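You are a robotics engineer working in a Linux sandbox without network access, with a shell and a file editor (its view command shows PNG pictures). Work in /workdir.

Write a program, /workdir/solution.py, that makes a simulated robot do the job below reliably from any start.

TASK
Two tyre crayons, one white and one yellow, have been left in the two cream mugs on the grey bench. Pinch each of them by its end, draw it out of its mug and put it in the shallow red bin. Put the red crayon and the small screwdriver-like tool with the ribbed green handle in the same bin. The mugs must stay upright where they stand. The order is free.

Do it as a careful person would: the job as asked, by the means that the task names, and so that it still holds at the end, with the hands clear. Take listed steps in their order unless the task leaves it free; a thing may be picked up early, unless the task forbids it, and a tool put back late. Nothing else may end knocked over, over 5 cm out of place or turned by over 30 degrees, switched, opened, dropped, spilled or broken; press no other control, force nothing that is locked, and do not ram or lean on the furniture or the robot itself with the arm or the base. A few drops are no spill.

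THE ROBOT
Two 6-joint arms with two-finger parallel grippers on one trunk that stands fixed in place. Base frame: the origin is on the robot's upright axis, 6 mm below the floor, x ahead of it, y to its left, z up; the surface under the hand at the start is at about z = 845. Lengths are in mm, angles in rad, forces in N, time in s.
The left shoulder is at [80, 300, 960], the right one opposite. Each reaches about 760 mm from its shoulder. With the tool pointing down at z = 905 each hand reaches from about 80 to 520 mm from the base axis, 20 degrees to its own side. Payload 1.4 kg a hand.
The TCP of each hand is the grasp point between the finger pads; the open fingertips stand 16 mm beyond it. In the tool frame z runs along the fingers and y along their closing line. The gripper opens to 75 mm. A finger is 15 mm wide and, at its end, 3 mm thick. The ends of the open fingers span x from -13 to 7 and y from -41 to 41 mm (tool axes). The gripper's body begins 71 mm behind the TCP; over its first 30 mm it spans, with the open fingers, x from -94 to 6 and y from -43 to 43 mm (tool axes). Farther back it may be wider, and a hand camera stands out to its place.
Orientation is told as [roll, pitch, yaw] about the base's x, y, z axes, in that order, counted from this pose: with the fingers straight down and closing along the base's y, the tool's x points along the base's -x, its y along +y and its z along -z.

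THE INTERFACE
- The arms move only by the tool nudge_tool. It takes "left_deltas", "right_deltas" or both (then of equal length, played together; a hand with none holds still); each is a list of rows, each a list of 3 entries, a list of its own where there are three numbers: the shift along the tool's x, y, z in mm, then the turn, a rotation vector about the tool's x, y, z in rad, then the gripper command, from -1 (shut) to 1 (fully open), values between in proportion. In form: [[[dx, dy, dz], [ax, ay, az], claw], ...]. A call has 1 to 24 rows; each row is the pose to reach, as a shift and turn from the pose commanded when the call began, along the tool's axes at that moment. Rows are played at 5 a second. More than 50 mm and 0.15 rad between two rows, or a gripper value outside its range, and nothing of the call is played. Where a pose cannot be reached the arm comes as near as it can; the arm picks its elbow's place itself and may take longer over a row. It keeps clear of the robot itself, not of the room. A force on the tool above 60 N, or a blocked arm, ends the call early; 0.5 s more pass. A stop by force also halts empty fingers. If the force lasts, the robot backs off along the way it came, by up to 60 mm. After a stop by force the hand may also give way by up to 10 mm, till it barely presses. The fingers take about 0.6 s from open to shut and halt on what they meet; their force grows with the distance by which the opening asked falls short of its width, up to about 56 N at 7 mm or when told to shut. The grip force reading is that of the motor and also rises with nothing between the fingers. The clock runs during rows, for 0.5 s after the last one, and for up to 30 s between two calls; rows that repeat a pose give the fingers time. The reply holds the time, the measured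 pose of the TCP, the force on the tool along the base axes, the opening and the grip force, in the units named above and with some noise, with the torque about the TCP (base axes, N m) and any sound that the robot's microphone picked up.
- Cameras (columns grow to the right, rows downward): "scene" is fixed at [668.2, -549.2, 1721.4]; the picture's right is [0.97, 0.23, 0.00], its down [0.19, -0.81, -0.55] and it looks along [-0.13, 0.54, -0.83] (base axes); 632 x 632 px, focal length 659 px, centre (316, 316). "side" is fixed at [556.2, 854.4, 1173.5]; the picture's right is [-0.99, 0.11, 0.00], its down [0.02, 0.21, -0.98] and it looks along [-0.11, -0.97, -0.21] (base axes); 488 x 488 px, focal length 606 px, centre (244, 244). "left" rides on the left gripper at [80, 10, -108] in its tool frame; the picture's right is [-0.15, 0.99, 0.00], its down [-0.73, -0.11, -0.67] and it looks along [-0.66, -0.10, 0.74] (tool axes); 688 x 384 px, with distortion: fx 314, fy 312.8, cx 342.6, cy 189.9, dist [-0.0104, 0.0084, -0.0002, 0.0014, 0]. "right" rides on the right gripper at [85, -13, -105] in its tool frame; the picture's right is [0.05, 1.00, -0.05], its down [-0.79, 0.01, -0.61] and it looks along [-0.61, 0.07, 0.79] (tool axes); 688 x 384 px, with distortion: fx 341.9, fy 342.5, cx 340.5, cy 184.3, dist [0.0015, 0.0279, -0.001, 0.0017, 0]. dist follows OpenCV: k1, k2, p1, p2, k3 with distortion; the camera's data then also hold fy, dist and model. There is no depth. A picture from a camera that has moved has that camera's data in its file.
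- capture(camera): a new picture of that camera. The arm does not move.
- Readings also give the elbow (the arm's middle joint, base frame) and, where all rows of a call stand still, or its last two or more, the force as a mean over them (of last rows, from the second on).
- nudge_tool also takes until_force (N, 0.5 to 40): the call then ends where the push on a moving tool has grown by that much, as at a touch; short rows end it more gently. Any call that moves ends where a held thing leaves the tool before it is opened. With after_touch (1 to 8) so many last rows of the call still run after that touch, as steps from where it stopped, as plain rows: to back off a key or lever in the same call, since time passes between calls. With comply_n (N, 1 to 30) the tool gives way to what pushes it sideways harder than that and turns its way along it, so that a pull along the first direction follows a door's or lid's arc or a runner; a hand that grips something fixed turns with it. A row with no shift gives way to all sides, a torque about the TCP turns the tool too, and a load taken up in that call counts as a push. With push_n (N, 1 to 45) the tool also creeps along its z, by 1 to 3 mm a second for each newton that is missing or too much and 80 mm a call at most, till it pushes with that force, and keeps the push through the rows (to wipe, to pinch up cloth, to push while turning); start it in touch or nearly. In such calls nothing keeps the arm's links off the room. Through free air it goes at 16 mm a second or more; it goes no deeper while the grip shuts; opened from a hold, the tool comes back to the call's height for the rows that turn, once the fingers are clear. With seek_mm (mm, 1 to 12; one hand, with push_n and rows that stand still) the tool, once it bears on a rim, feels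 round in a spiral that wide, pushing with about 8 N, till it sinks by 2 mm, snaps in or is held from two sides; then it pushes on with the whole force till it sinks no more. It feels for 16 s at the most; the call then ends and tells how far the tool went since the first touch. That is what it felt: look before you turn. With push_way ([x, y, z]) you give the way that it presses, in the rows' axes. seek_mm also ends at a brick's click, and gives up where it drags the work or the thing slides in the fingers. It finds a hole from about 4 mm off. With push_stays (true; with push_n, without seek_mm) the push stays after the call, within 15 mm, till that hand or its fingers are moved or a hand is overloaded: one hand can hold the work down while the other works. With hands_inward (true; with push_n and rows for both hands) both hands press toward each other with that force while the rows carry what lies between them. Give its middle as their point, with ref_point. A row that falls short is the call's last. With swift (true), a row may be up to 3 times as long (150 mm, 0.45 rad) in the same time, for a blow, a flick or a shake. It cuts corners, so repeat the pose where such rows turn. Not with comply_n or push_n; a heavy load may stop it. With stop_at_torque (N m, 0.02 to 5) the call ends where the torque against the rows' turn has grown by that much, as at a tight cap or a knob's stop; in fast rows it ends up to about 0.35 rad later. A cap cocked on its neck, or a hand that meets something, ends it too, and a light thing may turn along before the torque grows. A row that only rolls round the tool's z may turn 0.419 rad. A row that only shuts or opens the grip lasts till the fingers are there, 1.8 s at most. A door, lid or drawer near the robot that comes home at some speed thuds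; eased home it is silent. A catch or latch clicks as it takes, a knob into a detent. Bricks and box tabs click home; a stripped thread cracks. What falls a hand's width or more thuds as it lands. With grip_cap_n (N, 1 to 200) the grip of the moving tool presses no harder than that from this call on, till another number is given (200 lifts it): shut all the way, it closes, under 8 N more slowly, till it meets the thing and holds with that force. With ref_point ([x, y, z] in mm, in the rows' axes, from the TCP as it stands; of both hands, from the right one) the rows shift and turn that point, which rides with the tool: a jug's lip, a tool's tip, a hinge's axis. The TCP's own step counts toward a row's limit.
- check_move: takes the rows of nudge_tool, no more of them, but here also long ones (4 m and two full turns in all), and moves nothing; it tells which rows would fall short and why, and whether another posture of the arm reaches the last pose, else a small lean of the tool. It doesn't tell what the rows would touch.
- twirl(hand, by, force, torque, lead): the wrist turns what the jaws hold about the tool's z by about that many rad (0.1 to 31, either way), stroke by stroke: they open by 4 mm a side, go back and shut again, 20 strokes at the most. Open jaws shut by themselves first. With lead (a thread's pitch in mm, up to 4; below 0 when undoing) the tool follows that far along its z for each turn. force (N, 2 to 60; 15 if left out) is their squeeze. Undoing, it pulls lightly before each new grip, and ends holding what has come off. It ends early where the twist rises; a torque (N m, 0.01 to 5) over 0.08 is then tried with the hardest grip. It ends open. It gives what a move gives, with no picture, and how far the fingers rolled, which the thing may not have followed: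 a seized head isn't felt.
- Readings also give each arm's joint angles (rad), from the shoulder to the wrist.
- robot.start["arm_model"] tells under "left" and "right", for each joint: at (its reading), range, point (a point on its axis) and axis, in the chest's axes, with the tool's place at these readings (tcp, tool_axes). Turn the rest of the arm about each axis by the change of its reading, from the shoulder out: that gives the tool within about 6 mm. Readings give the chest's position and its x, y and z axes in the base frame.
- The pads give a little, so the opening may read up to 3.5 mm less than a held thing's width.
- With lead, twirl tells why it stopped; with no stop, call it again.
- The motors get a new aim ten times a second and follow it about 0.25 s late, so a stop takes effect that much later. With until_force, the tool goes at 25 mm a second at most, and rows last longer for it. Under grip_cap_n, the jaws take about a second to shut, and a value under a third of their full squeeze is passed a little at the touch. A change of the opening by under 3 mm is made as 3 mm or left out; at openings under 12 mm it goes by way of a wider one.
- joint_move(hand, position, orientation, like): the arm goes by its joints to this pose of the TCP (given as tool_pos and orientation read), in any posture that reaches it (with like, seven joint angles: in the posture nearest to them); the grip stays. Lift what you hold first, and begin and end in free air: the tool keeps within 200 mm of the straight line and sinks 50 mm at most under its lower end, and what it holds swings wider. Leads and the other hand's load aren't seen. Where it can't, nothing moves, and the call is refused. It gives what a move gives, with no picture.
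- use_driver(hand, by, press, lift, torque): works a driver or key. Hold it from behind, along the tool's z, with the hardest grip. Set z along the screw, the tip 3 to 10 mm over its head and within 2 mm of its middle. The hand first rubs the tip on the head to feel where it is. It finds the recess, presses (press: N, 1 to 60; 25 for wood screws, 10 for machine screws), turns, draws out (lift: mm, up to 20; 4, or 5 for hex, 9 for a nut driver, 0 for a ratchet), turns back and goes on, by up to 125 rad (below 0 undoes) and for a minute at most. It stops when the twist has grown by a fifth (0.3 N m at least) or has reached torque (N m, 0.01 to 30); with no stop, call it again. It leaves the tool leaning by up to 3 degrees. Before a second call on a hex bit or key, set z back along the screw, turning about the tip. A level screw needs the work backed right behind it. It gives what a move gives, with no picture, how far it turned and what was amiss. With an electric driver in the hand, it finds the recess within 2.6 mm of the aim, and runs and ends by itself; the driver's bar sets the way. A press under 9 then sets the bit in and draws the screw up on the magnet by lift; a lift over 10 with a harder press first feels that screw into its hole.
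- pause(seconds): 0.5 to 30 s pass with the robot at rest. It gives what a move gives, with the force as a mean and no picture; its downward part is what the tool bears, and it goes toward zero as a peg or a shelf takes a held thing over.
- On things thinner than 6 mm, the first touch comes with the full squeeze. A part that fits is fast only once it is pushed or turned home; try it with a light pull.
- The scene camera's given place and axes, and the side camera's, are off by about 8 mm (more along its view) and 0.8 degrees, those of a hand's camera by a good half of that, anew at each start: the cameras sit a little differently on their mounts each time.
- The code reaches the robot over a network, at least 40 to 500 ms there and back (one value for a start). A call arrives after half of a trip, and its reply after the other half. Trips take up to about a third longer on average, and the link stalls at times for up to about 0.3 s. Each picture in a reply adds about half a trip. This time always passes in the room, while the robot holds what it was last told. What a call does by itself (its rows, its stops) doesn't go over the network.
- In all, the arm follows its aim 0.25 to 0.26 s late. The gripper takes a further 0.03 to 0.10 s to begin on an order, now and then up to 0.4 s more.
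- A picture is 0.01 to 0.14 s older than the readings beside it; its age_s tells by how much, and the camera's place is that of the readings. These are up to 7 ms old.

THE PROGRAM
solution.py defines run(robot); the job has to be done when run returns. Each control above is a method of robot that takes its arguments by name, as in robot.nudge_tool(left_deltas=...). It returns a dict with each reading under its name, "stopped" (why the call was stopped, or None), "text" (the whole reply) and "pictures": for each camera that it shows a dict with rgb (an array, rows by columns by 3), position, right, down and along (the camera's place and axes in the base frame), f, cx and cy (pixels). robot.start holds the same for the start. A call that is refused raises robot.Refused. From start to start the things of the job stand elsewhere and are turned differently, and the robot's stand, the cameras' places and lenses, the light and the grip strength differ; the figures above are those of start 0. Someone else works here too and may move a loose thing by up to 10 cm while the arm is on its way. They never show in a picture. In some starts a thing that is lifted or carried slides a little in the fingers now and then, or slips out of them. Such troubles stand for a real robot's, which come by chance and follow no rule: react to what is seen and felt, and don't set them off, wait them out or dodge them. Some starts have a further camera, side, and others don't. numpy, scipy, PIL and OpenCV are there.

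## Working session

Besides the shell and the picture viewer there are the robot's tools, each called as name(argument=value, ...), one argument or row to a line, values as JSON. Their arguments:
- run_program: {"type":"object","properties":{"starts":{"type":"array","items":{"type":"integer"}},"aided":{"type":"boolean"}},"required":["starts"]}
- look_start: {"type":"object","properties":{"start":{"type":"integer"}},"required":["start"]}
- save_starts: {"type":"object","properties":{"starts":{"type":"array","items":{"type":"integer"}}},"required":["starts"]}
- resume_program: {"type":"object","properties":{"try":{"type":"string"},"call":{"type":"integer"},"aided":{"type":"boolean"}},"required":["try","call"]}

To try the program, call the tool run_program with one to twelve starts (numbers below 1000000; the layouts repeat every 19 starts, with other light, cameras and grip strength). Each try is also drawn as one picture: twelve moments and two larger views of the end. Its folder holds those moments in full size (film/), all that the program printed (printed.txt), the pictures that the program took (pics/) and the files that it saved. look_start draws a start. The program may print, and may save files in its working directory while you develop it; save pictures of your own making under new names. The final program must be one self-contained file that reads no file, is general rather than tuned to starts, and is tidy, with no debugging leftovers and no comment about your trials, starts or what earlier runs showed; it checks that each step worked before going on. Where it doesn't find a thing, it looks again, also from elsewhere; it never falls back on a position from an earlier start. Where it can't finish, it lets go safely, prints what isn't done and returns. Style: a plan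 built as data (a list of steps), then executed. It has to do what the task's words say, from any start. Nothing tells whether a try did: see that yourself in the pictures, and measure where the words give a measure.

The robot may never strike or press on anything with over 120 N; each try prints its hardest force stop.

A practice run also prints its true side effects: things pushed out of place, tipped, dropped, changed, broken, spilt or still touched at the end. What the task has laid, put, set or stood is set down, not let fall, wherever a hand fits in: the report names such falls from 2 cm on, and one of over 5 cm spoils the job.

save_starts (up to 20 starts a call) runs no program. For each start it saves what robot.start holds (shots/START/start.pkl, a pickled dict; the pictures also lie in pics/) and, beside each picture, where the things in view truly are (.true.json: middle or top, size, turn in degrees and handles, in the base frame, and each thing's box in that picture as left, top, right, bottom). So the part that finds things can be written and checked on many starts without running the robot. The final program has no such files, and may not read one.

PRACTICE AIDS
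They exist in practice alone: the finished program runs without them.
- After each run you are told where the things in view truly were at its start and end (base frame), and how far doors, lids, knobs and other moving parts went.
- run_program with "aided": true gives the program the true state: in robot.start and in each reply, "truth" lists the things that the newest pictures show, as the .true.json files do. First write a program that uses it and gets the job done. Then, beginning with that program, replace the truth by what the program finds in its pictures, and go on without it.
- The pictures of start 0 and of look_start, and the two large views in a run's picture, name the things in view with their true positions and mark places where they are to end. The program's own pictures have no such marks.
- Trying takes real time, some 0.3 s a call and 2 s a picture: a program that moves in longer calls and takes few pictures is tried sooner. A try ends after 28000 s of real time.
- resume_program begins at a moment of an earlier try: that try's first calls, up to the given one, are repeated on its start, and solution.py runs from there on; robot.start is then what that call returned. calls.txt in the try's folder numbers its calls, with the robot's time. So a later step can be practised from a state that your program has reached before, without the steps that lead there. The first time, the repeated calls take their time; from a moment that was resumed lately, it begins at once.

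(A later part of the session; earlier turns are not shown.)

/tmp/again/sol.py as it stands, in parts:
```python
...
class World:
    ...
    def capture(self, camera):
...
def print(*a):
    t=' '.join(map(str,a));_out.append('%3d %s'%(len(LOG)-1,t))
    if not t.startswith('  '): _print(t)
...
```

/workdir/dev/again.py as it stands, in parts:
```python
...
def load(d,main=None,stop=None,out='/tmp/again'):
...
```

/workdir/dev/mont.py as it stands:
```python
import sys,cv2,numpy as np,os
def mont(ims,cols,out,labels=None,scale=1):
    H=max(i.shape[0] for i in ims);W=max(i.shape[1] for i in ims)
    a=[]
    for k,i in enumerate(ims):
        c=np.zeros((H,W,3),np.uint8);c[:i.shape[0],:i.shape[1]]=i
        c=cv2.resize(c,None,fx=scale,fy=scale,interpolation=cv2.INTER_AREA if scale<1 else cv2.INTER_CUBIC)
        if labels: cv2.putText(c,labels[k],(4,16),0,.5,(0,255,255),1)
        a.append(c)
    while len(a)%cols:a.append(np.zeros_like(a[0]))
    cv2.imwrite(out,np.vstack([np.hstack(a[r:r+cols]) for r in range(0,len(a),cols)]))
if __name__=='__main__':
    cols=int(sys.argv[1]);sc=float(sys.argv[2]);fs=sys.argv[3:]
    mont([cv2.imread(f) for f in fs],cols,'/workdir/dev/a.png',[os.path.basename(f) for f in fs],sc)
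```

```bash
cd /workdir && cat dev/src/70_steps.py dev/src/80_run.py dev/rec.py dev/build.sh dev/tr.py dev/pic.py dev/again.py dev/t8.py
```

```text
# -------------------------------------------------------------------------------- moves

def straight(first, last):
    """Poses on the straight way from one to the other."""
    step = inverse(first) @ last
    vector = np.append(step[:3, 3], Rotation.from_matrix(step[:3, :3]).as_rotvec())
    return first @ twist(np.linspace(0, 1, 9)[1:, None] * vector)


def apart(shape, first, second):
    """How far a shape at one pose is from itself at another."""
    return norm(apply(first - second, np.vstack(shape.parts))).max()


def glide(world, hand, tools, pace=9.0):
    world.arms[hand].follow(world.posture(hand, tools), pace)


def rise(world, hand):
    """Takes the fingers up off what is between them."""
    tool = world.tool(hand)
    near, far = (way_up(world, hand, tool, way_out(tool, height)) for height in (NEAR, HOVER))
    glide(world, hand, np.concatenate([near, straight(near[-1], far[-1])]), 12)


def park(world, hands=HANDS):
    for hand in hands:
        arm = world.arms[hand]
        if norm(arm.posture - arm.rest) > 0.1:
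            arm.follow(way_across(world, hand, arm.rest))


def travel(world, hand, posture, opening=None):
    """Moves one arm through the free air, with the other out of its way."""
    park(world, set(HANDS) - {hand})
    holding = any(thing.carrier == hand for thing in world.known())
    world.arms[hand].follow(way_across(world, hand, posture), opening=None if holding else opening)


def nearer_first(world, thing):
    return sorted(HANDS, key=lambda hand: norm(world.middle(thing) - world.arms[hand].base))


def view_from(world, hand, point, up, back, least_tilt=0.0):
    """Looks at a point from above and behind, as steeply as the arm can."""
    arm = world.arms[hand]
    heading = turn(Z, np.arctan2(*(point - arm.base)[1::-1]))
    tilts = np.arange(least_tilt, 1.5, 0.05)
    postures = world.posture(hand, pose(heading @ turn(Y, -tilts) @ TOOL_DOWN, point + heading @ [-back, 0, up]))
    travel(world, hand, postures[np.argmax(np.minimum(arm.slack(postures), 0))], 40)
    return look(world, hand)


def outlooks(world):
    """Pictures of the bench from ever more places."""
    park(world)
    yield look(world, "scene")
    for hand, arm in world.arms.items():
        for posture in arm.outlooks:
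            travel(world, hand, posture, 3)
            yield look(world, hand)


def seek(world, thing):
    """Looks round until the thing is seen on the bench; tells whether it was."""
    return any(picture in thing.views or discover(world, picture, thing) for picture in outlooks(world))


def watch(world, hand, thing, planned, limit=14):
    """Looks from the hand and makes sure that the thing is still about where it was."""
    ground = thing.carrier or thing
    world.belief.loosen(ground, [1.5, 1.5, 0, 0, 0, 0.015 * (ground.shape is not MUG)])
    picture = look(world, hand)
    print("   watch", thing.name, {t.name[:7]: round(float(v), 2) for t, v in picture.shares.items() if v is not None}, (spot(world.pose(thing) - planned, thing.shape.middle)).round(1))  #DEV
    if picture not in ground.views and picture not in thing.views:
        raise Trouble(f"the {ground.name} is not to be seen where it was")
    if apart(thing.shape, planned, world.pose(thing)) > limit:
        raise Trouble(f"the {thing.name} has moved")


def close_in(world, hand, thing, tool, opening=None, check=lambda: None):
    """Brings the tool down to a pose given in the thing's frame, looking on the way."""
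    planned, arm = world.pose(thing), world.arms[hand]

    def above(height):
        goal = world.pose(thing) @ tool
        steeper = min(0.85 - np.arccos(-goal[2, 2]), 0) if opening and height > NEAR else 0
        return way_up(world, hand, goal, way_out(goal, height) if opening else height * Z, None, steeper)[-1]

    travel(world, hand, world.posture(hand, above(HOVER)), opening)
    check()
    watch(world, hand, thing, planned)
    glide(world, hand, straight(world.tool(hand), above(NEAR)))
    watch(world, hand, thing, planned)
    arm.settle(world.posture(hand, above(NEAR)), 2.5)
    glide(world, hand, straight(world.tool(hand), world.pose(thing) @ tool), 5)
    watch(world, hand, thing, planned)
    arm.settle(world.posture(hand, world.pose(thing) @ tool), 1.2)


def take(world, rod, pinch, force):
    """Closes the fingers on the rod."""
    T = world.pose(rod) @ pinch.grip  #DEV
    print("   pinch", rod.name, pinch.hand, "cost %.0f cover %.0f tilt %.0f bank %.0f" % (pinch.cost, pinch.cover, 57.3 * np.arccos(-T[2, 2]), 57.3 * np.arcsin(T[2, 1])), pinch.p.round(2))  #DEV
    if pinch.cost > 120:
        raise Trouble(f"no hand can get at the {rod.name}")
    close_in(world, pinch.hand, rod, pinch.grip, 2 * rod.shape.rest + APPROACH)
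    world.arms[pinch.hand].grip(0, force)
    print("   width", world.arms[pinch.hand].width)  #DEV


def feel(world, rod):
    """Makes sure that the rod is between the fingers."""
    if not THINNEST < world.arms[rod.carrier].width < 2 * rod.shape.rest + 4:
        world.forget(rod)
        raise Trouble(f"the {rod.name} is not in the fingers")


def search_mug(world, mug, rod):
    """Looks into the mug from two places; tells whether the crayon is in it."""
    hand = nearer_first(world, mug)[0]
    pictures = [view_from(world, hand, spot(world.pose(mug), MUG.height * Z), *place)
                for place in ((130, 110, 0), (65, 25, 0.7))]
    if not all(picture in mug.views for picture in pictures):
        raise Trouble("a mug is not to be seen where it was")
    find_handle(world, mug)
    merit, where = find_in_mug(mug, rod, 2)
    print("   in mug", rod.name, "merit %.0f lean %.0f" % (merit, 57.3 * np.arccos(where[2, 0])), "foot r %.0f" % norm(where[:2, 3]))  #DEV
    if merit > 22:
        world.put(rod, mug, world.pose(mug) @ where, [0.7, 1.2, 1.2, 0, 0.03, 0.03], CRAYON.body)
        world.match(pictures[-1], rod)
    return merit > 22


def search_bin(world, rod):
    """Looks into the bin from several places; tells whether the rod is in it."""
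    for hand in nearer_first(world, world.bin):
        view_from(world, hand, world.middle(world.bin), 110, 30)
    seek(world, world.bin)
    merit, where = find_in_bin(world.bin, rod, 3)
    print("   in bin", rod.name, "merit %.0f" % merit, spot(where, rod.shape.middle).round())  #DEV
    if merit > 8:
        world.put(rod, world.bin, world.pose(world.bin) @ where, [3, 2, 2, 0, 0.03, 0.03])
    return merit > 8


# -------------------------------------------------------------------------------- steps

def get_ready(world):
    """Takes both hands up and back, and finds the fingers in each hand's picture."""
    for hand, arm in world.arms.items():
        arm.follow(arm.backward(shift(np.linspace(0 * Z, 90 * Z, 9)) @ arm.forward(arm.posture)))
        arm.follow(np.linspace(arm.posture, arm.rest, 12))
        arm.anchor()
        world.capture(hand)


def survey(world):
    """Finds what stands and lies on the bench, and learns the arms' errors from it."""
    wanted, pictures = [thing for thing in world.things if thing.name not in IN_MUGS], []
    for picture in outlooks(world):
        pictures.append(picture)
        for thing in wanted:
            if thing.base is None and discover(world, picture, thing) and thing.shape is not MUG:
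                check_ends(world, thing)
    for mug in world.mugs:
        if mug.views:
            find_handle(world, mug)
    world.clutter = map_clutter(world, pictures)
    if world.bin.base is None:
        raise Trouble("the red bin was not found")


def locate(world, rod):
    """Finds the rod as it is now: in a mug, on the bench or in the bin."""
    if rod.name in IN_MUGS:
        world.forget(rod)
        for mug in sorted(world.mugs, key=lambda mug: -find_in_mug(mug, rod, 8)[0]):
            if seek(world, mug) and search_mug(world, mug, rod):
                return
    if not seek(world, rod) and not search_bin(world, rod):
        raise Trouble(f"the {rod.name} was not found")


def stand_up(world, rod):
    """Stands a leaning crayon up in the middle of its mug, so that more of its end sticks out."""
    mug = rod.carrier
    for _ in range(3):
        if mug is None or choose_pinch(world, rod, nearer_first(world, mug)[:1]).cover > 10:
            return
        pinch = choose_pinch(world, rod, nearer_first(world, mug), to_stand_up=True)
        hand = pinch.hand
        take(world, rod, pinch, FIRM / 2)
        if not THINNEST < world.arms[hand].width < 2 * CRAYON.rest + 4:
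            raise Trouble(f"the end of the {rod.name} is not in the fingers")
        grip = inverse(world.pose(rod)) @ world.tool(hand)
        tools = stood_up(world, rod, pinch.lean, np.linspace(0, 1, 13)) @ grip
        world.forget(rod)
        world.capture(hand)  #DEV
        glide(world, hand, shift(4 * Z) @ tools[1:4], 5)
        watch(world, hand, mug, world.pose(mug), 4)
        glide(world, hand, shift(4 * Z) @ tools[4:], 5)
        glide(world, hand, shift(-2 * Z) @ tools[-1:], 3)
        world.arms[hand].settle(world.posture(hand, shift(-Z) @ tools[-1]), 2)
        print("   width", world.arms[hand].width)  #DEV
        world.capture(hand)  #DEV
        world.arms[hand].grip(2 * CRAYON.rest + APPROACH)
        world.capture(hand)  #DEV
        rise(world, hand)
        if not search_mug(world, mug, rod):
            raise Trouble(f"the {rod.name} is not to be seen in its mug")


def grasp(world, rod):
    pinch = choose_pinch(world, rod, nearer_first(world, rod))
    take(world, rod, pinch, FIRM)
    held = inverse(world.tool(pinch.hand)) @ world.pose(rod)
    place = pinched_place(rod.shape, held)
    centred = pose(frame(unit(held[:3, 0] * (X + Z)), Y), spot(held, place * X) * (X + Z)) @ shift(-place * X)
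    world.put(rod, pinch.hand, world.tool(pinch.hand) @ centred, [2, 0.3, 1.5, 0, 0.03, 0.01], place)
    feel(world, rod)


def lift(world, rod):
    """Draws the rod straight up, out of the middle of its mug if it stands in one."""
    hand, butt = rod.carrier, world.pose(rod)[:3, 3]
    mugs = [mug for mug in world.mugs if mug.views and norm((world.middle(mug) - butt)[:2]) < MUG.lip]
    if mugs:
        way = spot(world.pose(mugs[0]), (MUG.height + 25) * Z) - butt
        glide(world, hand, way_up(world, hand, world.tool(hand), way, butt), 12)
    else:
        rise(world, hand)
    feel(world, rod)


def lay(world, rod):
    """Lays the rod down in the bin and lets it go there."""
    hand = rod.carrier
    arm, in_hand = world.arms[hand], inverse(world.tool(hand)) @ world.pose(rod)

    def check_hold():
        feel(world, rod)
        world.belief.loosen(rod, [4, 0, 1, 0, 0.06, 0])
        picture = look(world, "scene")
        print("   held", picture.shares.get(rod), world.belief.get(rod), arm.width)  #DEV
        if apart(rod.shape, world.tool(hand) @ in_hand, world.pose(rod)) > 7:
            raise Trouble(f"the {rod.name} has shifted in the fingers")

    laying = choose_laying(world, rod, hand, in_hand)
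    print("   laying cost %.0f swing %.0f fall %.0f" % (laying.cost, 57.3 * laying.swing, spot(laying.rod, 1.1 * rod.shape.middle)[2] - 3 - rod.shape.rest), laying.p.round(2))  #DEV
    if laying.cost > 150:
        raise Trouble(f"the {hand} hand cannot lay the {rod.name} in the bin")
    close_in(world, hand, world.bin, laying.tools[0], check=check_hold)
    feel(world, rod)
    if laying.swing:
        arm.grip(0, LIGHT)
        glide(world, hand, world.pose(world.bin) @ laying.tools, 6)
        print("   width", arm.width)  #DEV
        world.capture(hand)  #DEV
    arm.grip(2 * rod.shape.rest + RELEASE)
    world.forget(rod)
    rise(world, hand)


def confirm(world, rod):
    if not search_bin(world, rod):
        raise Trouble(f"the {rod.name} is not to be seen in the bin")


# --------------------------------------------------------------------------------- plan

@dataclass
class Step:
    action: object
    rod: Thing = None

    def carry_out(self, world):
        if self.rod is None:
            self.action(world)
        elif self.rod.carrier is not world.bin:
            self.action(world, self.rod)


def make_plan(world):
    plan = [Step(get_ready), Step(survey)]
    for name in IN_MUGS:
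        plan += [Step(action, world.rods[name]) for action in (locate, stand_up, grasp, lift, lay, confirm)]
    for name in ON_BENCH:
        plan += [Step(action, world.rods[name]) for action in (locate, grasp, lift, lay, confirm)]
    return plan + [Step(park)]


def back_off(world):
    """Takes a hand that is down among the things up again, open unless it holds a rod."""
    for hand, arm in world.arms.items():
        if not any(thing.carrier == hand for thing in world.known()) and arm.opening == 0:
            arm.grip(arm.width + RELEASE)
        if world.tool(hand)[2, 3] < world.bench() + 135:
            rise(world, hand)


def run(robot):
    world = World(robot, {hand: Arm(robot, hand) for hand in HANDS})
    plan, index, troubles = make_plan(world), 0, []
    while index < len(plan):
        step = plan[index]
        try:
            step.carry_out(world)
            index += 1
        except (Trouble, robot.Refused) as trouble:
            print(f"{step.action.__name__}: {trouble}")
            troubles.append(step.rod)
            back_off(world)
            own = [place for place, other in enumerate(plan) if other.rod is step.rod]
            if troubles.count(step.rod) > 3:
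                index = own[-1] + 1
            elif step.rod and step.rod.carrier not in HANDS:
                index = own[0]
    for rod in world.rods.values():
        if rod.carrier is not world.bin:
            print(f"Not done: the {rod.name} is not in the bin.")
import pickle, time
LOG=[]
class Rec:
    """development only: records every call"""
    def __init__(s,robot): s.r=robot;s.start=robot.start;s.Refused=robot.Refused;LOG.append(('start',None,robot.start))
    def __getattr__(s,k):
        def f(**kw):
            r=getattr(s.r,k)(**kw);LOG.append((k,kw,r));return r
        return f
_run=run
_print=print
_out=[]
def print(*a):
    t=' '.join(map(str,a));_out.append('%3d %s'%(len(LOG)-1,t))
    if not t.startswith('  '): _print(t)
def run(robot):
    np.set_printoptions(precision=2,suppress=True,linewidth=170)
    try: _run(Rec(robot))
    finally:
        pickle.dump(LOG,open('log.pkl','wb'));open('notes.txt','w').write('\n'.join(_out)+'\ncpu %.0f\n'%time.process_time())
def draw(w,p,k=1):
    im=cv2.resize(np.clip(p.rgb[...,::-1],0,255).astype(np.uint8),None,fx=k,fy=k,interpolation=cv2.INTER_CUBIC)
    ts=w.known()+([Thing('f',p.fingers,'black',p.camera,pose(),{p:0})] if p.camera in HANDS else [])
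    for t in ts:
        for u in w.visible(p,t,w.camera(p),w.solid(t))[1]: cv2.circle(im,tuple(np.round((u+.5)*k-.5).astype(int)),1,(0,255,0) if p in t.views else (255,0,255),-1)
    cv2.putText(im,str(len(LOG)-1),(4,24),0,.8,(0,255,255),2)
    return im
_look=look
def look(w,c):
    p=_look(w,c);cv2.imwrite('ov_%03d.jpg'%(len(LOG)-1),draw(w,p));return p
cd /workdir
if [ "$1" = final ]; then cat dev/src/*.py | grep -v '#DEV$' > solution.py; else cat dev/src/*.py dev/rec.py > solution.py; fi
python3 dev/names.py
"""truth changes along an aided log, merged with the notes"""
import sys,pickle,numpy as np
d='/workdir/runs/'+sys.argv[1];L=pickle.load(open(d+'/log.pkl','rb'));lo,hi=(map(int,sys.argv[2:4]) if sys.argv[2:] else (0,9999))
out=[];seen=[]
for i,(k,kw,r) in enumerate(L):
    if k not in('capture','start'): continue
    for t in r.get('truth',[]):
        if t['name'] in('mug','parts bin'):
            c=np.array(t['centre']);m=[s for s in seen if s[0]==t['name'] and np.linalg.norm(s[1]-c)<130]
            if not m: seen.append([t['name'],c])
            elif np.linalg.norm(m[0][1]-c)>1.5: out.append((i,'%3d !!! %s moved %s'%(i,t['name'],c-m[0][1])));m[0][1]=c
N=[l.rstrip() for l in open(d+'/notes.txt') if l[:3].strip().isdigit()]
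for j,l in enumerate(N):
    if 'settle' in l and j+1<len(N) and 'settle' in N[j+1]: continue
    if not sys.argv[2:] and ('settle' in l or 'watch' in l): continue
    out.append((int(l[:3]),l.replace("'",'')))
print('\n'.join(l for i,l in sorted(out,key=lambda o:o[0]) if lo<=i<=hi))
"""pic.py COLS SCALE run:idx,idx ... : montage of logged captures (overlay if there is one)"""
import sys,pickle,os,cv2,numpy as np
sys.path.insert(0,'/workdir/dev')
from mont import mont
ims=[];crop=os.environ.get('CROP')
for a in sys.argv[3:]:
    d,ix=a.split(':');d='/workdir/runs/'+d;L=pickle.load(open(d+'/log.pkl','rb'))
    for e in ix.split(','):
        lo,hi=map(int,e.split('-')) if '-' in e else (int(e),int(e))
        for i in range(lo,min(hi+1,len(L))):
            k,kw,r=L[i]
            if k!='capture': continue
            f=d+'/ov_%03d.jpg'%i;im=cv2.imread(f) if os.path.exists(f) else r['pictures'][kw['camera']]['rgb'][...,::-1].copy()
            if kw['camera']=='scene': im=cv2.copyMakeBorder(im[150:534],0,0,28,28,0)
            if crop: im=im[:290,170:520].copy()
            cv2.putText(im,d[-3:]+':'+str(i),(4,im.shape[0]-8),0,.7,(0,255,255),2);ims.append(im)
            if os.environ.get('TR'): print(i,[(t['name'][:4],t['centre'],t['foot_top_z']) for t in r['truth'] if t['name']=='tyre crayon' and t['centre'][2]>870])
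mont(ims,int(sys.argv[1]),'/workdir/dev/a.png',scale=float(sys.argv[2]))
"""python3 again.py RUN [main.py]: replays a logged run through the present code, in /tmp/again"""
import sys,pickle,glob,os,shutil
os.environ['OMP_NUM_THREADS']=os.environ['OPENBLAS_NUM_THREADS']='1'
class Played:
    class Refused(Exception): pass
    def __init__(s,d,g,stop=None): s.L=pickle.load(open('/workdir/runs/'+d+'/log.pkl','rb'));s.start=s.L[0][2];s.i=0;s.g=g;s.last=s.start;s.stop=stop
    def sync(s):
        L=s.g['LOG'];L[:]=[None]*s.i
    def capture(s,camera):
        s.i+=1
        while s.L[s.i][0]!='capture': s.last=s.L[s.i][2];s.i+=1
        if s.stop and s.i>s.stop: raise KeyboardInterrupt
        for a in s.g['W'].arms.values(): a.read(s.last)
        s.sync();return s.L[s.i][2]
    def __getattr__(s,k):
        def f(**kw):
            j=s.i+1
            if 'grip_cap_n' in kw:
                while j<len(s.L) and s.L[j][0]!='capture' and 'grip_cap_n' not in s.L[j][1]: j+=1
            if j<len(s.L) and s.L[j][0]!='capture' and ('grip_cap_n' in s.L[j][1])==('grip_cap_n' in kw): s.i=j;s.last=s.L[j][2]
            s.sync();return s.last
        return f
def load(d,main=None,stop=None,out='/tmp/again'):
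    rec=open('/workdir/dev/rec.py').read().replace("pickle.dump(LOG,open('log.pkl','wb'));","")
    src=''.join(open(f).read() for f in sorted(glob.glob('/workdir/dev/src/*.py'))+([main] if main else []))+rec
    shutil.rmtree(out,ignore_errors=True);os.makedirs(out);os.chdir(out);open('sol.py','w').write(src)
    g={'__name__':'__main__'};exec(compile(src,out+'/sol.py','exec'),g)
    init=g['World'].__init__
    def hook(s,*a): init(s,*a);g['W']=s
    g['World'].__init__=hook
    g['P']=Played(d,g,stop)
    return g
def again(*a,**k):
    g=load(*a,**k)
    try: g['run'](g['P'])
    except KeyboardInterrupt: pass
    return g
if __name__=='__main__': again(sys.argv[1],os.path.abspath(sys.argv[2]) if sys.argv[2:] else None)
from replay import *
from multiprocessing import Pool
def ld(d):
    w=pickle.load(open('/tmp/w_%s.pkl'%d[-2:],'rb'));w.belief.reset('girth',[0])
    for t,s in zip(w.things,(BIN,MUG,MUG,DRIVER,CRAYON,CRAYON,CRAYON)): t.shape=s
    return w
def gap(w,h,T,wd):
    return wall_gap(w,*arm_balls(w,h,w.posture(h,T[None]),wd))[0]
def one(d):
    w=ld(d);o=[];R=np.random.default_rng(SETS.index(d));P=standing_poses();P=P[P[:,2,0]<np.cos(np.radians(33.5))]
    for n in IN_MUGS:
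        rod=w.rods[n];t0=time.process_time()
        if len(sys.argv)>1: rod.base=P[R.integers(len(P))]
        if rod.base[2,0]>.99: continue
        g=choose_pinch(w,rod,nearer_first(w,rod),True);T=w.pose(rod)@g.grip;v=w.middle(rod)-w.arms[g.hand].base;a=w.pose(rod)[:3,0]
        o.append('%s %s %s r%3.0f lean%3.0f az%4.0f c%3.0f cov%3.0f/%2.0f s%4.0f b%4.0f skew%4.0f left%3.0f bank%3.0f tilt%3.0f j5%4.0f gap%4.1f %.0fs'%(d[-2:],n[0],g.hand[0],norm(v[:2]),57*np.arccos(a[2]),np.angle(complex(*a[:2])/complex(*v[:2]),True),g.cost,g.cover,pad_weights(CRAYON,inverse(g.grip))[1].sum(),g.p[0],g.p[2]*57,g.p[4]*57,g.p[5]*57,57*np.arcsin(abs(T[2,1])),57*np.arccos(-T[2,2]),57*w.posture(g.hand,T)[4],gap(w,g.hand,T,28),time.process_time()-t0))
    return o
if __name__=='__main__': print('\n'.join(sorted(sum(Pool(2).map(one,SETS,1),[]),key=lambda l:abs(float(l.split('az')[1][:4])))))
```

View /workdir/start0/pics/000_scene.png

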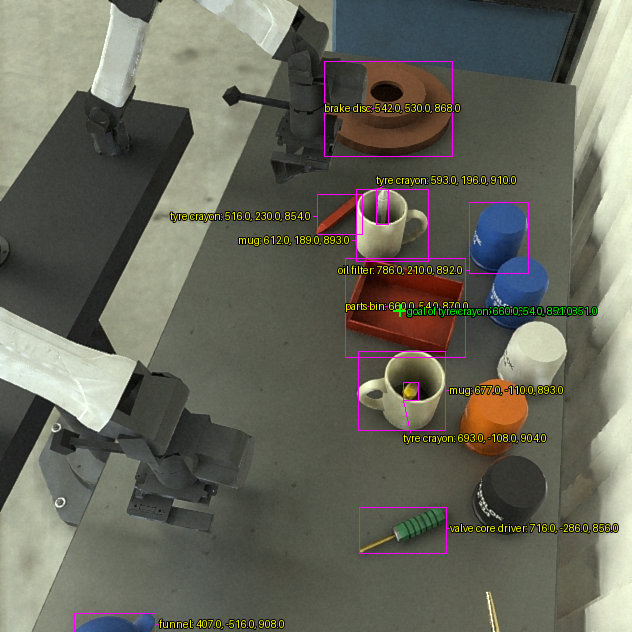

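```bash
cd /workdir && ls runs | tail -8 && python3 dev/tr.py 014_start27 && python3 dev/tr.py 014_start27 95 175
```

```text
012_start27
012_start30
013_start21
013_start30
014_start19
014_start21
014_start27
014_start30
 28    in mug white crayon merit 42 lean 21 foot r 18
 28    pinch white crayon left cost 6 cover 2 tilt 56 bank 10 [105.61   2.1    0.79   8.5    0.13   0.  ]
 37    width 14.8
 42    width 14.8
 50    in mug white crayon merit 43 lean 33 foot r 25
 50    pinch white crayon left cost 23 cover 13 tilt 46 bank -4 [88.   -0.14  1.37 11.65  0.    0.  ]
 61 !!! mug moved [ 2. -1.  0.]
 67    width 16.0
 68    laying cost 20 swing 0 fall 8 [17.74  0.95  2.42 -0.42 -0.17  0.29  0.  ]
 71 !!! mug moved [ 3. -1.  0.]
 71    held 0.9038461538461539 [ 1.44 -0.02 -0.13  0.   -0.    0.  ] 16.0
 94    in bin white crayon merit 33 [12.  1. 11.]
 99    in mug yellow crayon merit 33 lean 21 foot r 4
 99    pinch yellow crayon right cost 5 cover 3 tilt 58 bank -9 [103.84  -1.9    0.88   9.51  -0.19   0.  ]
113    width 0.0
113 stand_up: the end of the yellow crayon is not in the fingers
121    in mug yellow crayon merit 41 lean 35 foot r 29
121    pinch yellow crayon right cost 21 cover 0 tilt 70 bank -24 [111.88  -1.79   1.05  10.44  -0.16   0.  ]
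130    width 0.0
130 stand_up: the end of the yellow crayon is not in the fingers
134 !!! mug moved [ 6. -3.  0.]
134    rediscovered right mug in scene [ 688. -208.  880.]
138    in mug yellow crayon merit 45 lean 32 foot r 27
138    pinch yellow crayon right cost 15 cover 0 tilt 61 bank -18 [110.59  -2.03   0.79   8.53  -0.17   0.  ]
147    width 0.8
147 stand_up: the end of the yellow crayon is not in the fingers
151 !!! mug moved [ 5. -6.  0.]
151    rediscovered right mug in scene [ 694. -214.  880.]
155    in mug yellow crayon merit 42 lean 35 foot r 29
155    pinch yellow crayon right cost 20 cover 0 tilt 70 bank -24 [111.2   -1.5    1.23  11.31  -0.16   0.  ]
163    width 14.8
164 !!! mug moved [6. 3. 0.]
172    width 8.0
180    in mug yellow crayon merit 43 lean 0 foot r 6
180    pinch yellow crayon right cost 4 cover 15 tilt 58 bank -0 [90.6  -0.49  1.02  6.02  0.    0.  ]
188    width 14.4
189    laying cost 25 swing 7 fall 10 [-11.98  -1.63  -0.51   0.18  -0.33   0.21   0.  ]
192    held 0 [0. 0. 0. 0. 0. 0.] 14.4
203    width 14.4
214    in bin yellow crayon merit 26 [-19.  -2.  11.]
215    pinch green tool right cost 0 cover 15 tilt 0 bank -0 [37.4  -0.    1.57  7.75  0.    0.  ]
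219 grasp: the green tool is not to be seen where it was
222    rediscovered green tool in scene [ 517. -421.  843.]
222    pinch green tool right cost 4 cover 13 tilt 20 bank -0 [32.65 -0.    1.91  8.92  0.    0.  ]
237    width 19.6
238    laying cost 15 swing 0 fall 8 [ 1.15 30.71  2.98 -0.44 -0.    0.13  7.6 ]
241    held 0 [0. 0. 0. 0. 0. 0.] 19.6
262    in bin green tool merit 35 [25. 25. 14.]
263    pinch red crayon left cost 7 cover 14 tilt 5 bank 0 [56.11  0.    1.47  9.81  0.    0.  ]
275    width 14.0
276    laying cost 26 swing 15 fall 11 [ -6.58 -25.1   -0.2    0.39  -0.49   0.22   0.  ]
278    held 1.0 [ 2.16  0.13 -0.54  0.   -0.01 -0.01] 14.0
290    width 14.4
301    in bin red crayon merit 24 [-20.  42.  11.]
 99    in mug yellow crayon merit 33 lean 21 foot r 4
 99    pinch yellow crayon right cost 5 cover 3 tilt 58 bank -9 [103.84  -1.9    0.88   9.51  -0.19   0.  ]
101    watch yellow crayon {red bin: 0.95, left mu: 0.86, right m: 1.0, yellow : 1.0, white c: 0.75} [-0.1 -2.7  0.1]
103    watch yellow crayon {red bin: 0.91, left mu: 0.92, right m: 1.0, yellow : 0.89, white c: 1.0} [ 0.1 -1.6 -0.5]
106    settle 3 [ 0.6 -0.7 -0.4] [4. 2. 1. 1. 1. 2.]
108    watch yellow crayon {red bin: 0.88, left mu: 1.0, right m: 1.0, yellow : 0.77, white c: 0.9} [ 0.2 -2.3 -0.6]
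112    settle 4 [-0.1 -0.5  0.1] [ 3.  8.  3. -1.  4.  2.]
113    width 0.0
113 stand_up: the end of the yellow crayon is not in the fingers
121    in mug yellow crayon merit 41 lean 35 foot r 29
121    pinch yellow crayon right cost 21 cover 0 tilt 70 bank -24 [111.88  -1.79   1.05  10.44  -0.16   0.  ]
123    watch yellow crayon {red bin: 0.98, right m: 0.94, yellow : 1.0} [ 0.1  2.9 -0.3]
125    watch yellow crayon {red bin: 0.96, right m: 0.96} [ 0.4  0.3 -0.4]
126    settle 1 [ 0.8 -0.6  1.5] [-4. 15. -2.  2. -0. -3.]
128    watch yellow crayon {red bin: 0.0, right m: 0.61} [ 1.  -0.2 -0.5]
129    settle 1 [-0.3 -0.3 -0.4] [-2. 13. -7. -9.  0. -5.]
130    width 0.0
130 stand_up: the end of the yellow crayon is not in the fingers
134 !!! mug moved [ 6. -3.  0.]
134    rediscovered right mug in scene [ 688. -208.  880.]
138    in mug yellow crayon merit 45 lean 32 foot r 27
138    pinch yellow crayon right cost 15 cover 0 tilt 61 bank -18 [110.59  -2.03   0.79   8.53  -0.17   0.  ]
140    watch yellow crayon {red bin: 0.88, right m: 0.92, yellow : 1.0} [ 1.5  1.3 -0.4]
142    watch yellow crayon {right m: 0.92, yellow : 1.0} [ 2.7 -1.4 -0.8]
143    settle 1 [ 0.8  0.6 -2.2] [-3. -7.  2. -9. -2. -4.]
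145    watch yellow crayon {right m: 1.0, yellow : 1.0} [ 1.8 -2.1 -0.8]
146    settle 1 [-0.2  0.5  0.2] [ -1.  16. -14.   5.  11.   4.]
147    width 0.8
147 stand_up: the end of the yellow crayon is not in the fingers
151 !!! mug moved [ 5. -6.  0.]
151    rediscovered right mug in scene [ 694. -214.  880.]
155    in mug yellow crayon merit 42 lean 35 foot r 29
155    pinch yellow crayon right cost 20 cover 0 tilt 70 bank -24 [111.2   -1.5    1.23  11.31  -0.16   0.  ]
157    watch yellow crayon {red bin: 0.91, right m: 0.9, yellow : 0.93} [ 1. -0.  0.]
159    watch yellow crayon {red bin: 0.58, right m: 0.93, yellow : 0.9} [ 1.8 -3.4  0.2]
159    settle 0 [ 0.2 -1.5 -1.7] [-2. 16. -6.  4.  3. -1.]
161    watch yellow crayon {red bin: 0.74, right m: 0.58} [ 2.2 -0.7  0.1]
162    settle 1 [-0.4  0.3 -0.2] [ -1.  13. -11.  -1.  -1.   1.]
163    width 14.8
164 !!! mug moved [6. 3. 0.]
166    watch right mug {right m: 0.56} [ 1.6 -2.9 -0.1]
172    settle 3 [-2.1  0.1 -5.1] [ 2. 27. 10. 46.  0.  0.]
172    width 8.0
```

```bash
cd /workdir && TR=1 CROP=1 python3 dev/pic.py 3 1.4 014_start27:101,103,108,123,125,128,140,142,145
```

```text
101 [('tyre', [669.0, -196.0, 896.0], [838.0, 954.0])]
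103 [('tyre', [669.0, -196.0, 896.0], [838.0, 954.0])]
108 [('tyre', [669.0, -196.0, 896.0], [838.0, 954.0])]
123 [('tyre', [685.0, -197.0, 891.0], [837.0, 944.0])]
125 [('tyre', [685.0, -197.0, 891.0], [837.0, 944.0])]
128 [('tyre', [685.0, -197.0, 891.0], [837.0, 944.0])]
140 [('tyre', [694.0, -201.0, 891.0], [837.0, 945.0])]
142 [('tyre', [694.0, -201.0, 891.0], [837.0, 945.0])]
145 [('tyre', [694.0, -201.0, 891.0], [837.0, 945.0])]
```

View /workdir/dev/a.png

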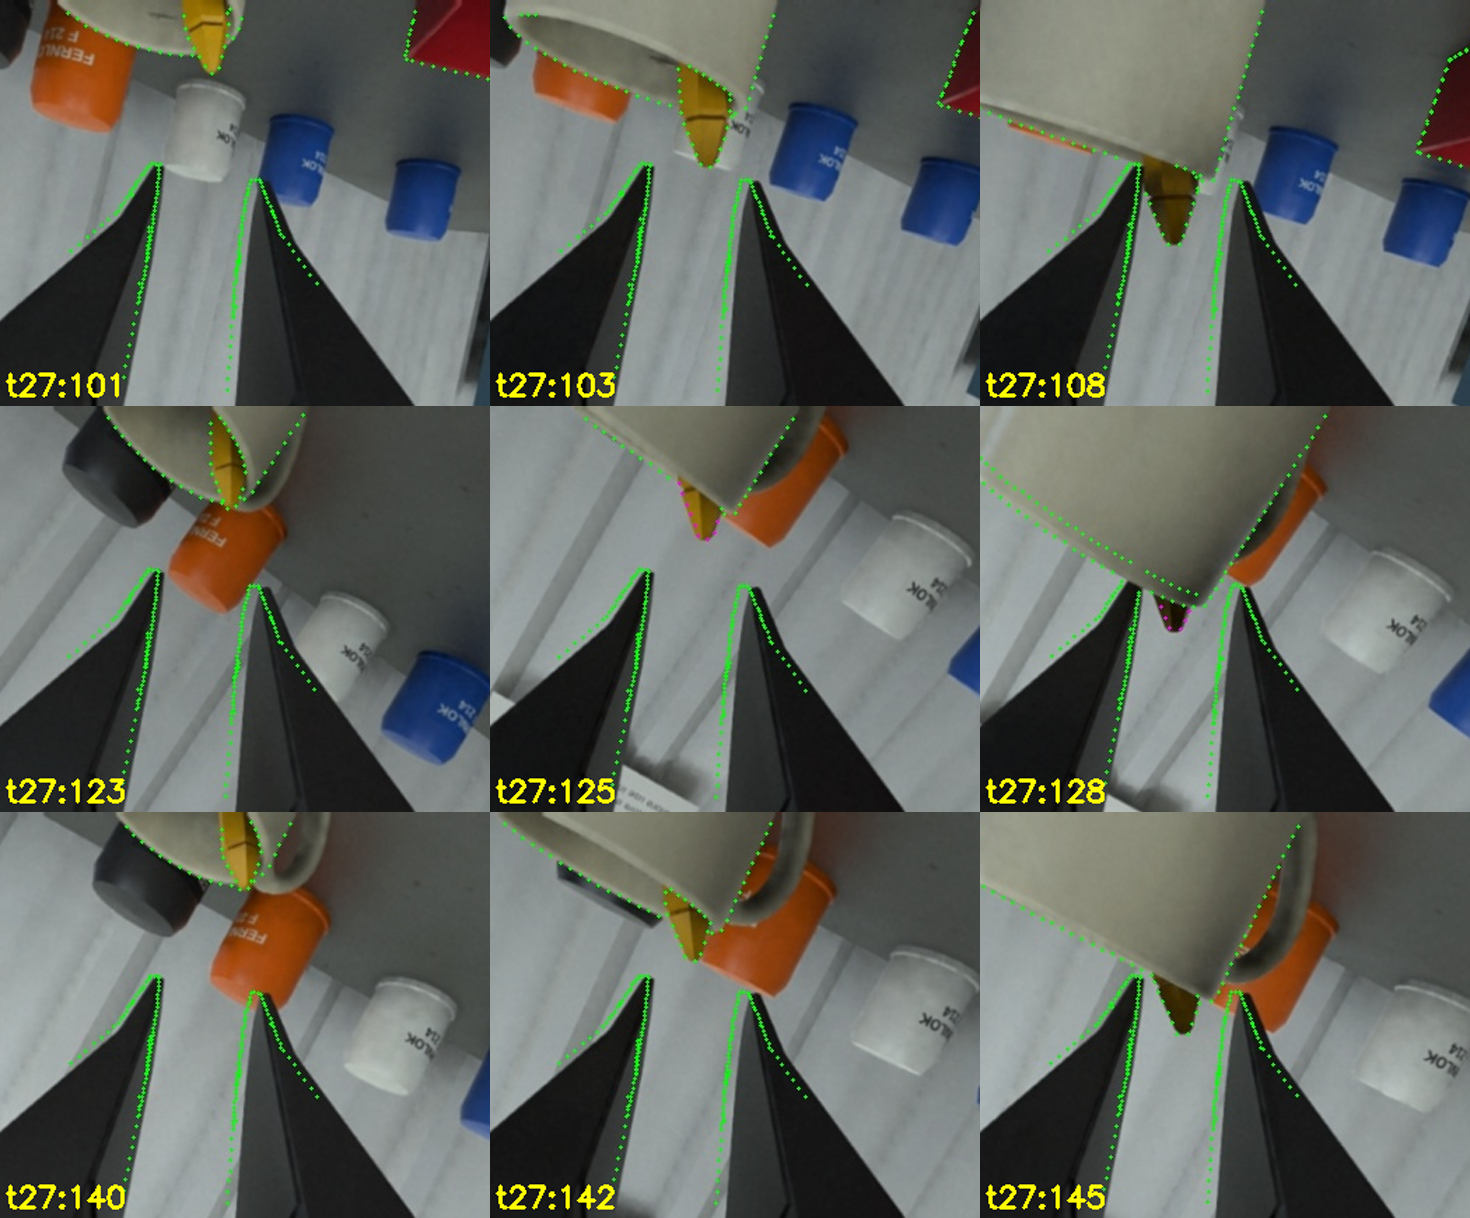

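```bash
cd /workdir && sed -n 108,116p runs/014_start27/calls.txt | cut -c1-220; ls runs/014_start27 | head -20; python3 -c "
import pickle
L=pickle.load(open('runs/014_start27/log.pkl','rb'))
print(L[0][2]['pictures'].keys()); print(L[113][1]); print(L[113][2]['text'])"
cat > solution.py <<'EOF'
import pickle,numpy as np
def run(robot):
    L=[]
    def shot():
        for c in ('right','scene','side'):
            try: L.append(robot.capture(camera=c))
            except Exception as e: pass
    shot()
    for w in (22,18,15,12,9,6,0):
        r=robot.nudge_tool(right_deltas=[[[0,0,0],[0,0,0],2*w/75-1]]*2,grip_cap_n=11)
        shot()
        print(w,r['right_gripper_width'],r['right_finger_force'],r['right_tool_pos'],[(t['centre']) for t in L[-1]['truth'] if t['name']=='tyre crayon' and t['centre'][2]>870])
    pickle.dump(L,open('log.pkl','wb'))
EOF
```

```text
108 198.6 s capture
109 200.0 s nudge_tool
110 201.0 s nudge_tool
111 202.0 s nudge_tool
112 203.1 s nudge_tool
113 205.5 s nudge_tool
114 206.9 s nudge_tool
115 209.5 s nudge_tool
116 214.2 s nudge_tool
calls.txt
film
film.png
log.pkl
notes.txt
ov_009.jpg
ov_011.jpg
ov_013.jpg
ov_015.jpg
ov_018.jpg
ov_020.jpg
ov_022.jpg
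ov_024.jpg
ov_026.jpg
ov_028.jpg
ov_030.jpg
ov_032.jpg
ov_034.jpg
ov_040.jpg
ov_048.jpg
dict_keys(['scene', 'right', 'left', 'side'])
{'right_deltas': [[[1.1368683772161603e-13, 0.0, 7.105427357601002e-14], [-6.683925413354185e-18, -5.321012734607038e-17, -2.7249859084879272e-17], -1.0], [[1.1368683772161603e-13, 0.0, 7.105427357601002e-14], [-6.683925413354185e-18, -5.321012734607038e-17, -2.7249859084879272e-17], -1.0]], 'grip_cap_n': 11.0}
time_s: 205.5
left_tool_pos: [290.9, 299.9, 1072.1]
left_orientation: [-0.003, -0.796, 0.005]
left_force: [1.2, -1.2, 2.3]
left_mean force: [1.13, -1.3, 2.27]
left_wrist_torque: [0.03, 0.07, -0.01]
left_gripper_width: 40.0
left_finger_force: 0.0
left_joint angles: [0.0, -0.654, 0.0, 2.049, 0.951, 1.571, 0.003]
left_elbow: [-81.0, 299.9, 1169.0]
right_tool_pos: [642.9, -189.0, 945.4]
right_orientation: [-0.204, -1.002, 0.782]
right_force: [-1.1, -0.1, 0.5]
right_mean force: [-0.89, -0.28, 0.79]
right_wrist_torque: [0.04, 0.02, 0.04]
right_gripper_width: 0.0
right_finger_force: 39.1
right_joint angles: [0.113, 0.632, 0.0, 1.424, 0.113, 1.211, -0.365]
right_elbow: [234.8, -280.0, 1172.9]
right joints allow a turn about the tool's z of: [2.443, -1.571]
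chest position: [0.0, 0.1, 960.1]
chest axes: [[1.0, 0.0, 0.0], [0.0, 1.0, 0.0], [0.0, 0.0, 1.0]]
```

resume_program(
  try="014_start27",
  call=112,
  aided=true,
)

```text
start 27: the program ran to its end; ended at 224 s after 31 calls; force stops 0; side effects: none; picture: runs/015_start27/film.png
truly, at the start (base frame, mm): tyre crayon middle [474.0, 255.0, 840.0], turned -128.0 degrees; parts bin middle [571.0, -26.0, 856.0], turned -48.0 degrees; tyre crayon middle [616.0, 194.0, 895.0], turned -96.0 degrees; valve core driver middle [513.0, -356.0, 843.0], turned -36.0 degrees; tyre crayon middle [669.0, -196.0, 896.0], turned 134.0 degrees; mug middle [639.0, 215.0, 879.0], turned 23.0 degrees; mug middle [697.0, -190.0, 879.0], turned 45.0 degrees; brake disc middle [562.0, 517.0, 855.0], turned -101.0 degrees; funnel middle [570.0, -535.0, 894.0], turned 89.0 degrees; oil filter middle [803.0, 300.0, 878.0], turned -136.0 degrees
truly, at the end (base frame, mm): tyre crayon middle [474.0, 255.0, 840.0], turned -128.0 degrees; parts bin middle [571.0, -26.0, 856.0], turned -48.0 degrees; tyre crayon middle [580.0, -36.0, 842.0], turned 94.0 degrees; valve core driver middle [513.0, -356.0, 843.0], turned -36.0 degrees; tyre crayon middle [672.0, -194.0, 895.0], turned 117.0 degrees; mug middle [644.0, 213.0, 879.0], turned 24.0 degrees; mug middle [696.0, -190.0, 879.0], turned 45.0 degrees; oil filter middle [848.0, -235.0, 878.0], turned -122.0 degrees; oil filter middle [908.0, -130.0, 878.0], turned -29.0 degrees; oil filter middle [934.0, 27.0, 878.0], turned -123.0 degrees; funnel middle [570.0, -535.0, 894.0], turned 89.0 degrees; motor oil bottle middle [807.0, -552.0, 943.0], turned 109.0 degrees; brake disc middle [562.0, 517.0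, 855.0], turned -101.0 degrees; lid middle [807.0, -552.0, 1047.0], turned 109.0 degrees; oil filter middle [888.0, 135.0, 878.0], turned -103.0 degrees
22 22.0 0.0 [642.6, -188.7, 945.2] [[671.0, -193.0, 895.0]]
18 18.0 0.1 [642.6, -188.5, 945.2] [[671.0, -193.0, 895.0]]
15 14.0 0.1 [642.6, -188.6, 945.2] [[671.0, -193.0, 895.0]]
12 10.8 0.1 [642.6, -188.5, 945.2] [[671.0, -193.0, 895.0]]
9 10.8 0.1 [642.6, -188.5, 945.1] [[671.0, -193.0, 895.0]]
6 6.0 0.1 [642.6, -188.6, 945.1] [[672.0, -194.0, 895.0]]
0 0.0 11.7 [642.6, -188.6, 945.1] [[672.0, -194.0, 895.0]]
```

```bash
cd /workdir && cat > /tmp/v.py <<'EOF'
import pickle,cv2,numpy as np,sys
sys.path.insert(0,'/workdir/dev')
from mont import mont
L=pickle.load(open('/workdir/runs/015_start27/log.pkl','rb'))
ims=[]
for i in (0,2,4,6,7):
    for j,c in enumerate(('right','scene','side')):
        p=L[3*i+j]['pictures'][c];im=p['rgb'][...,::-1]
        if c=='right': im=im[60:210,240:390]
        else:
            v=np.array([655,-180,945])-p['position'];u=[p['cx']+p['f']*(v@p['right'])/(v@p['along']),p['cy']+p['f']*(v@p['down'])/(v@p['along'])];u=np.int32(u)
            r=45 if c=='scene' else 40
            im=im[u[1]-r:u[1]+r,u[0]-r:u[0]+r]
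        ims.append(cv2.resize(im,(330,330),interpolation=cv2.INTER_CUBIC))
ims=[ims[3*i+j] for j in range(3) for i in range(5)]
mont(ims,5,'/workdir/dev/a.png',scale=1)
EOF
python3 /tmp/v.py
```

```text
(no output)
```

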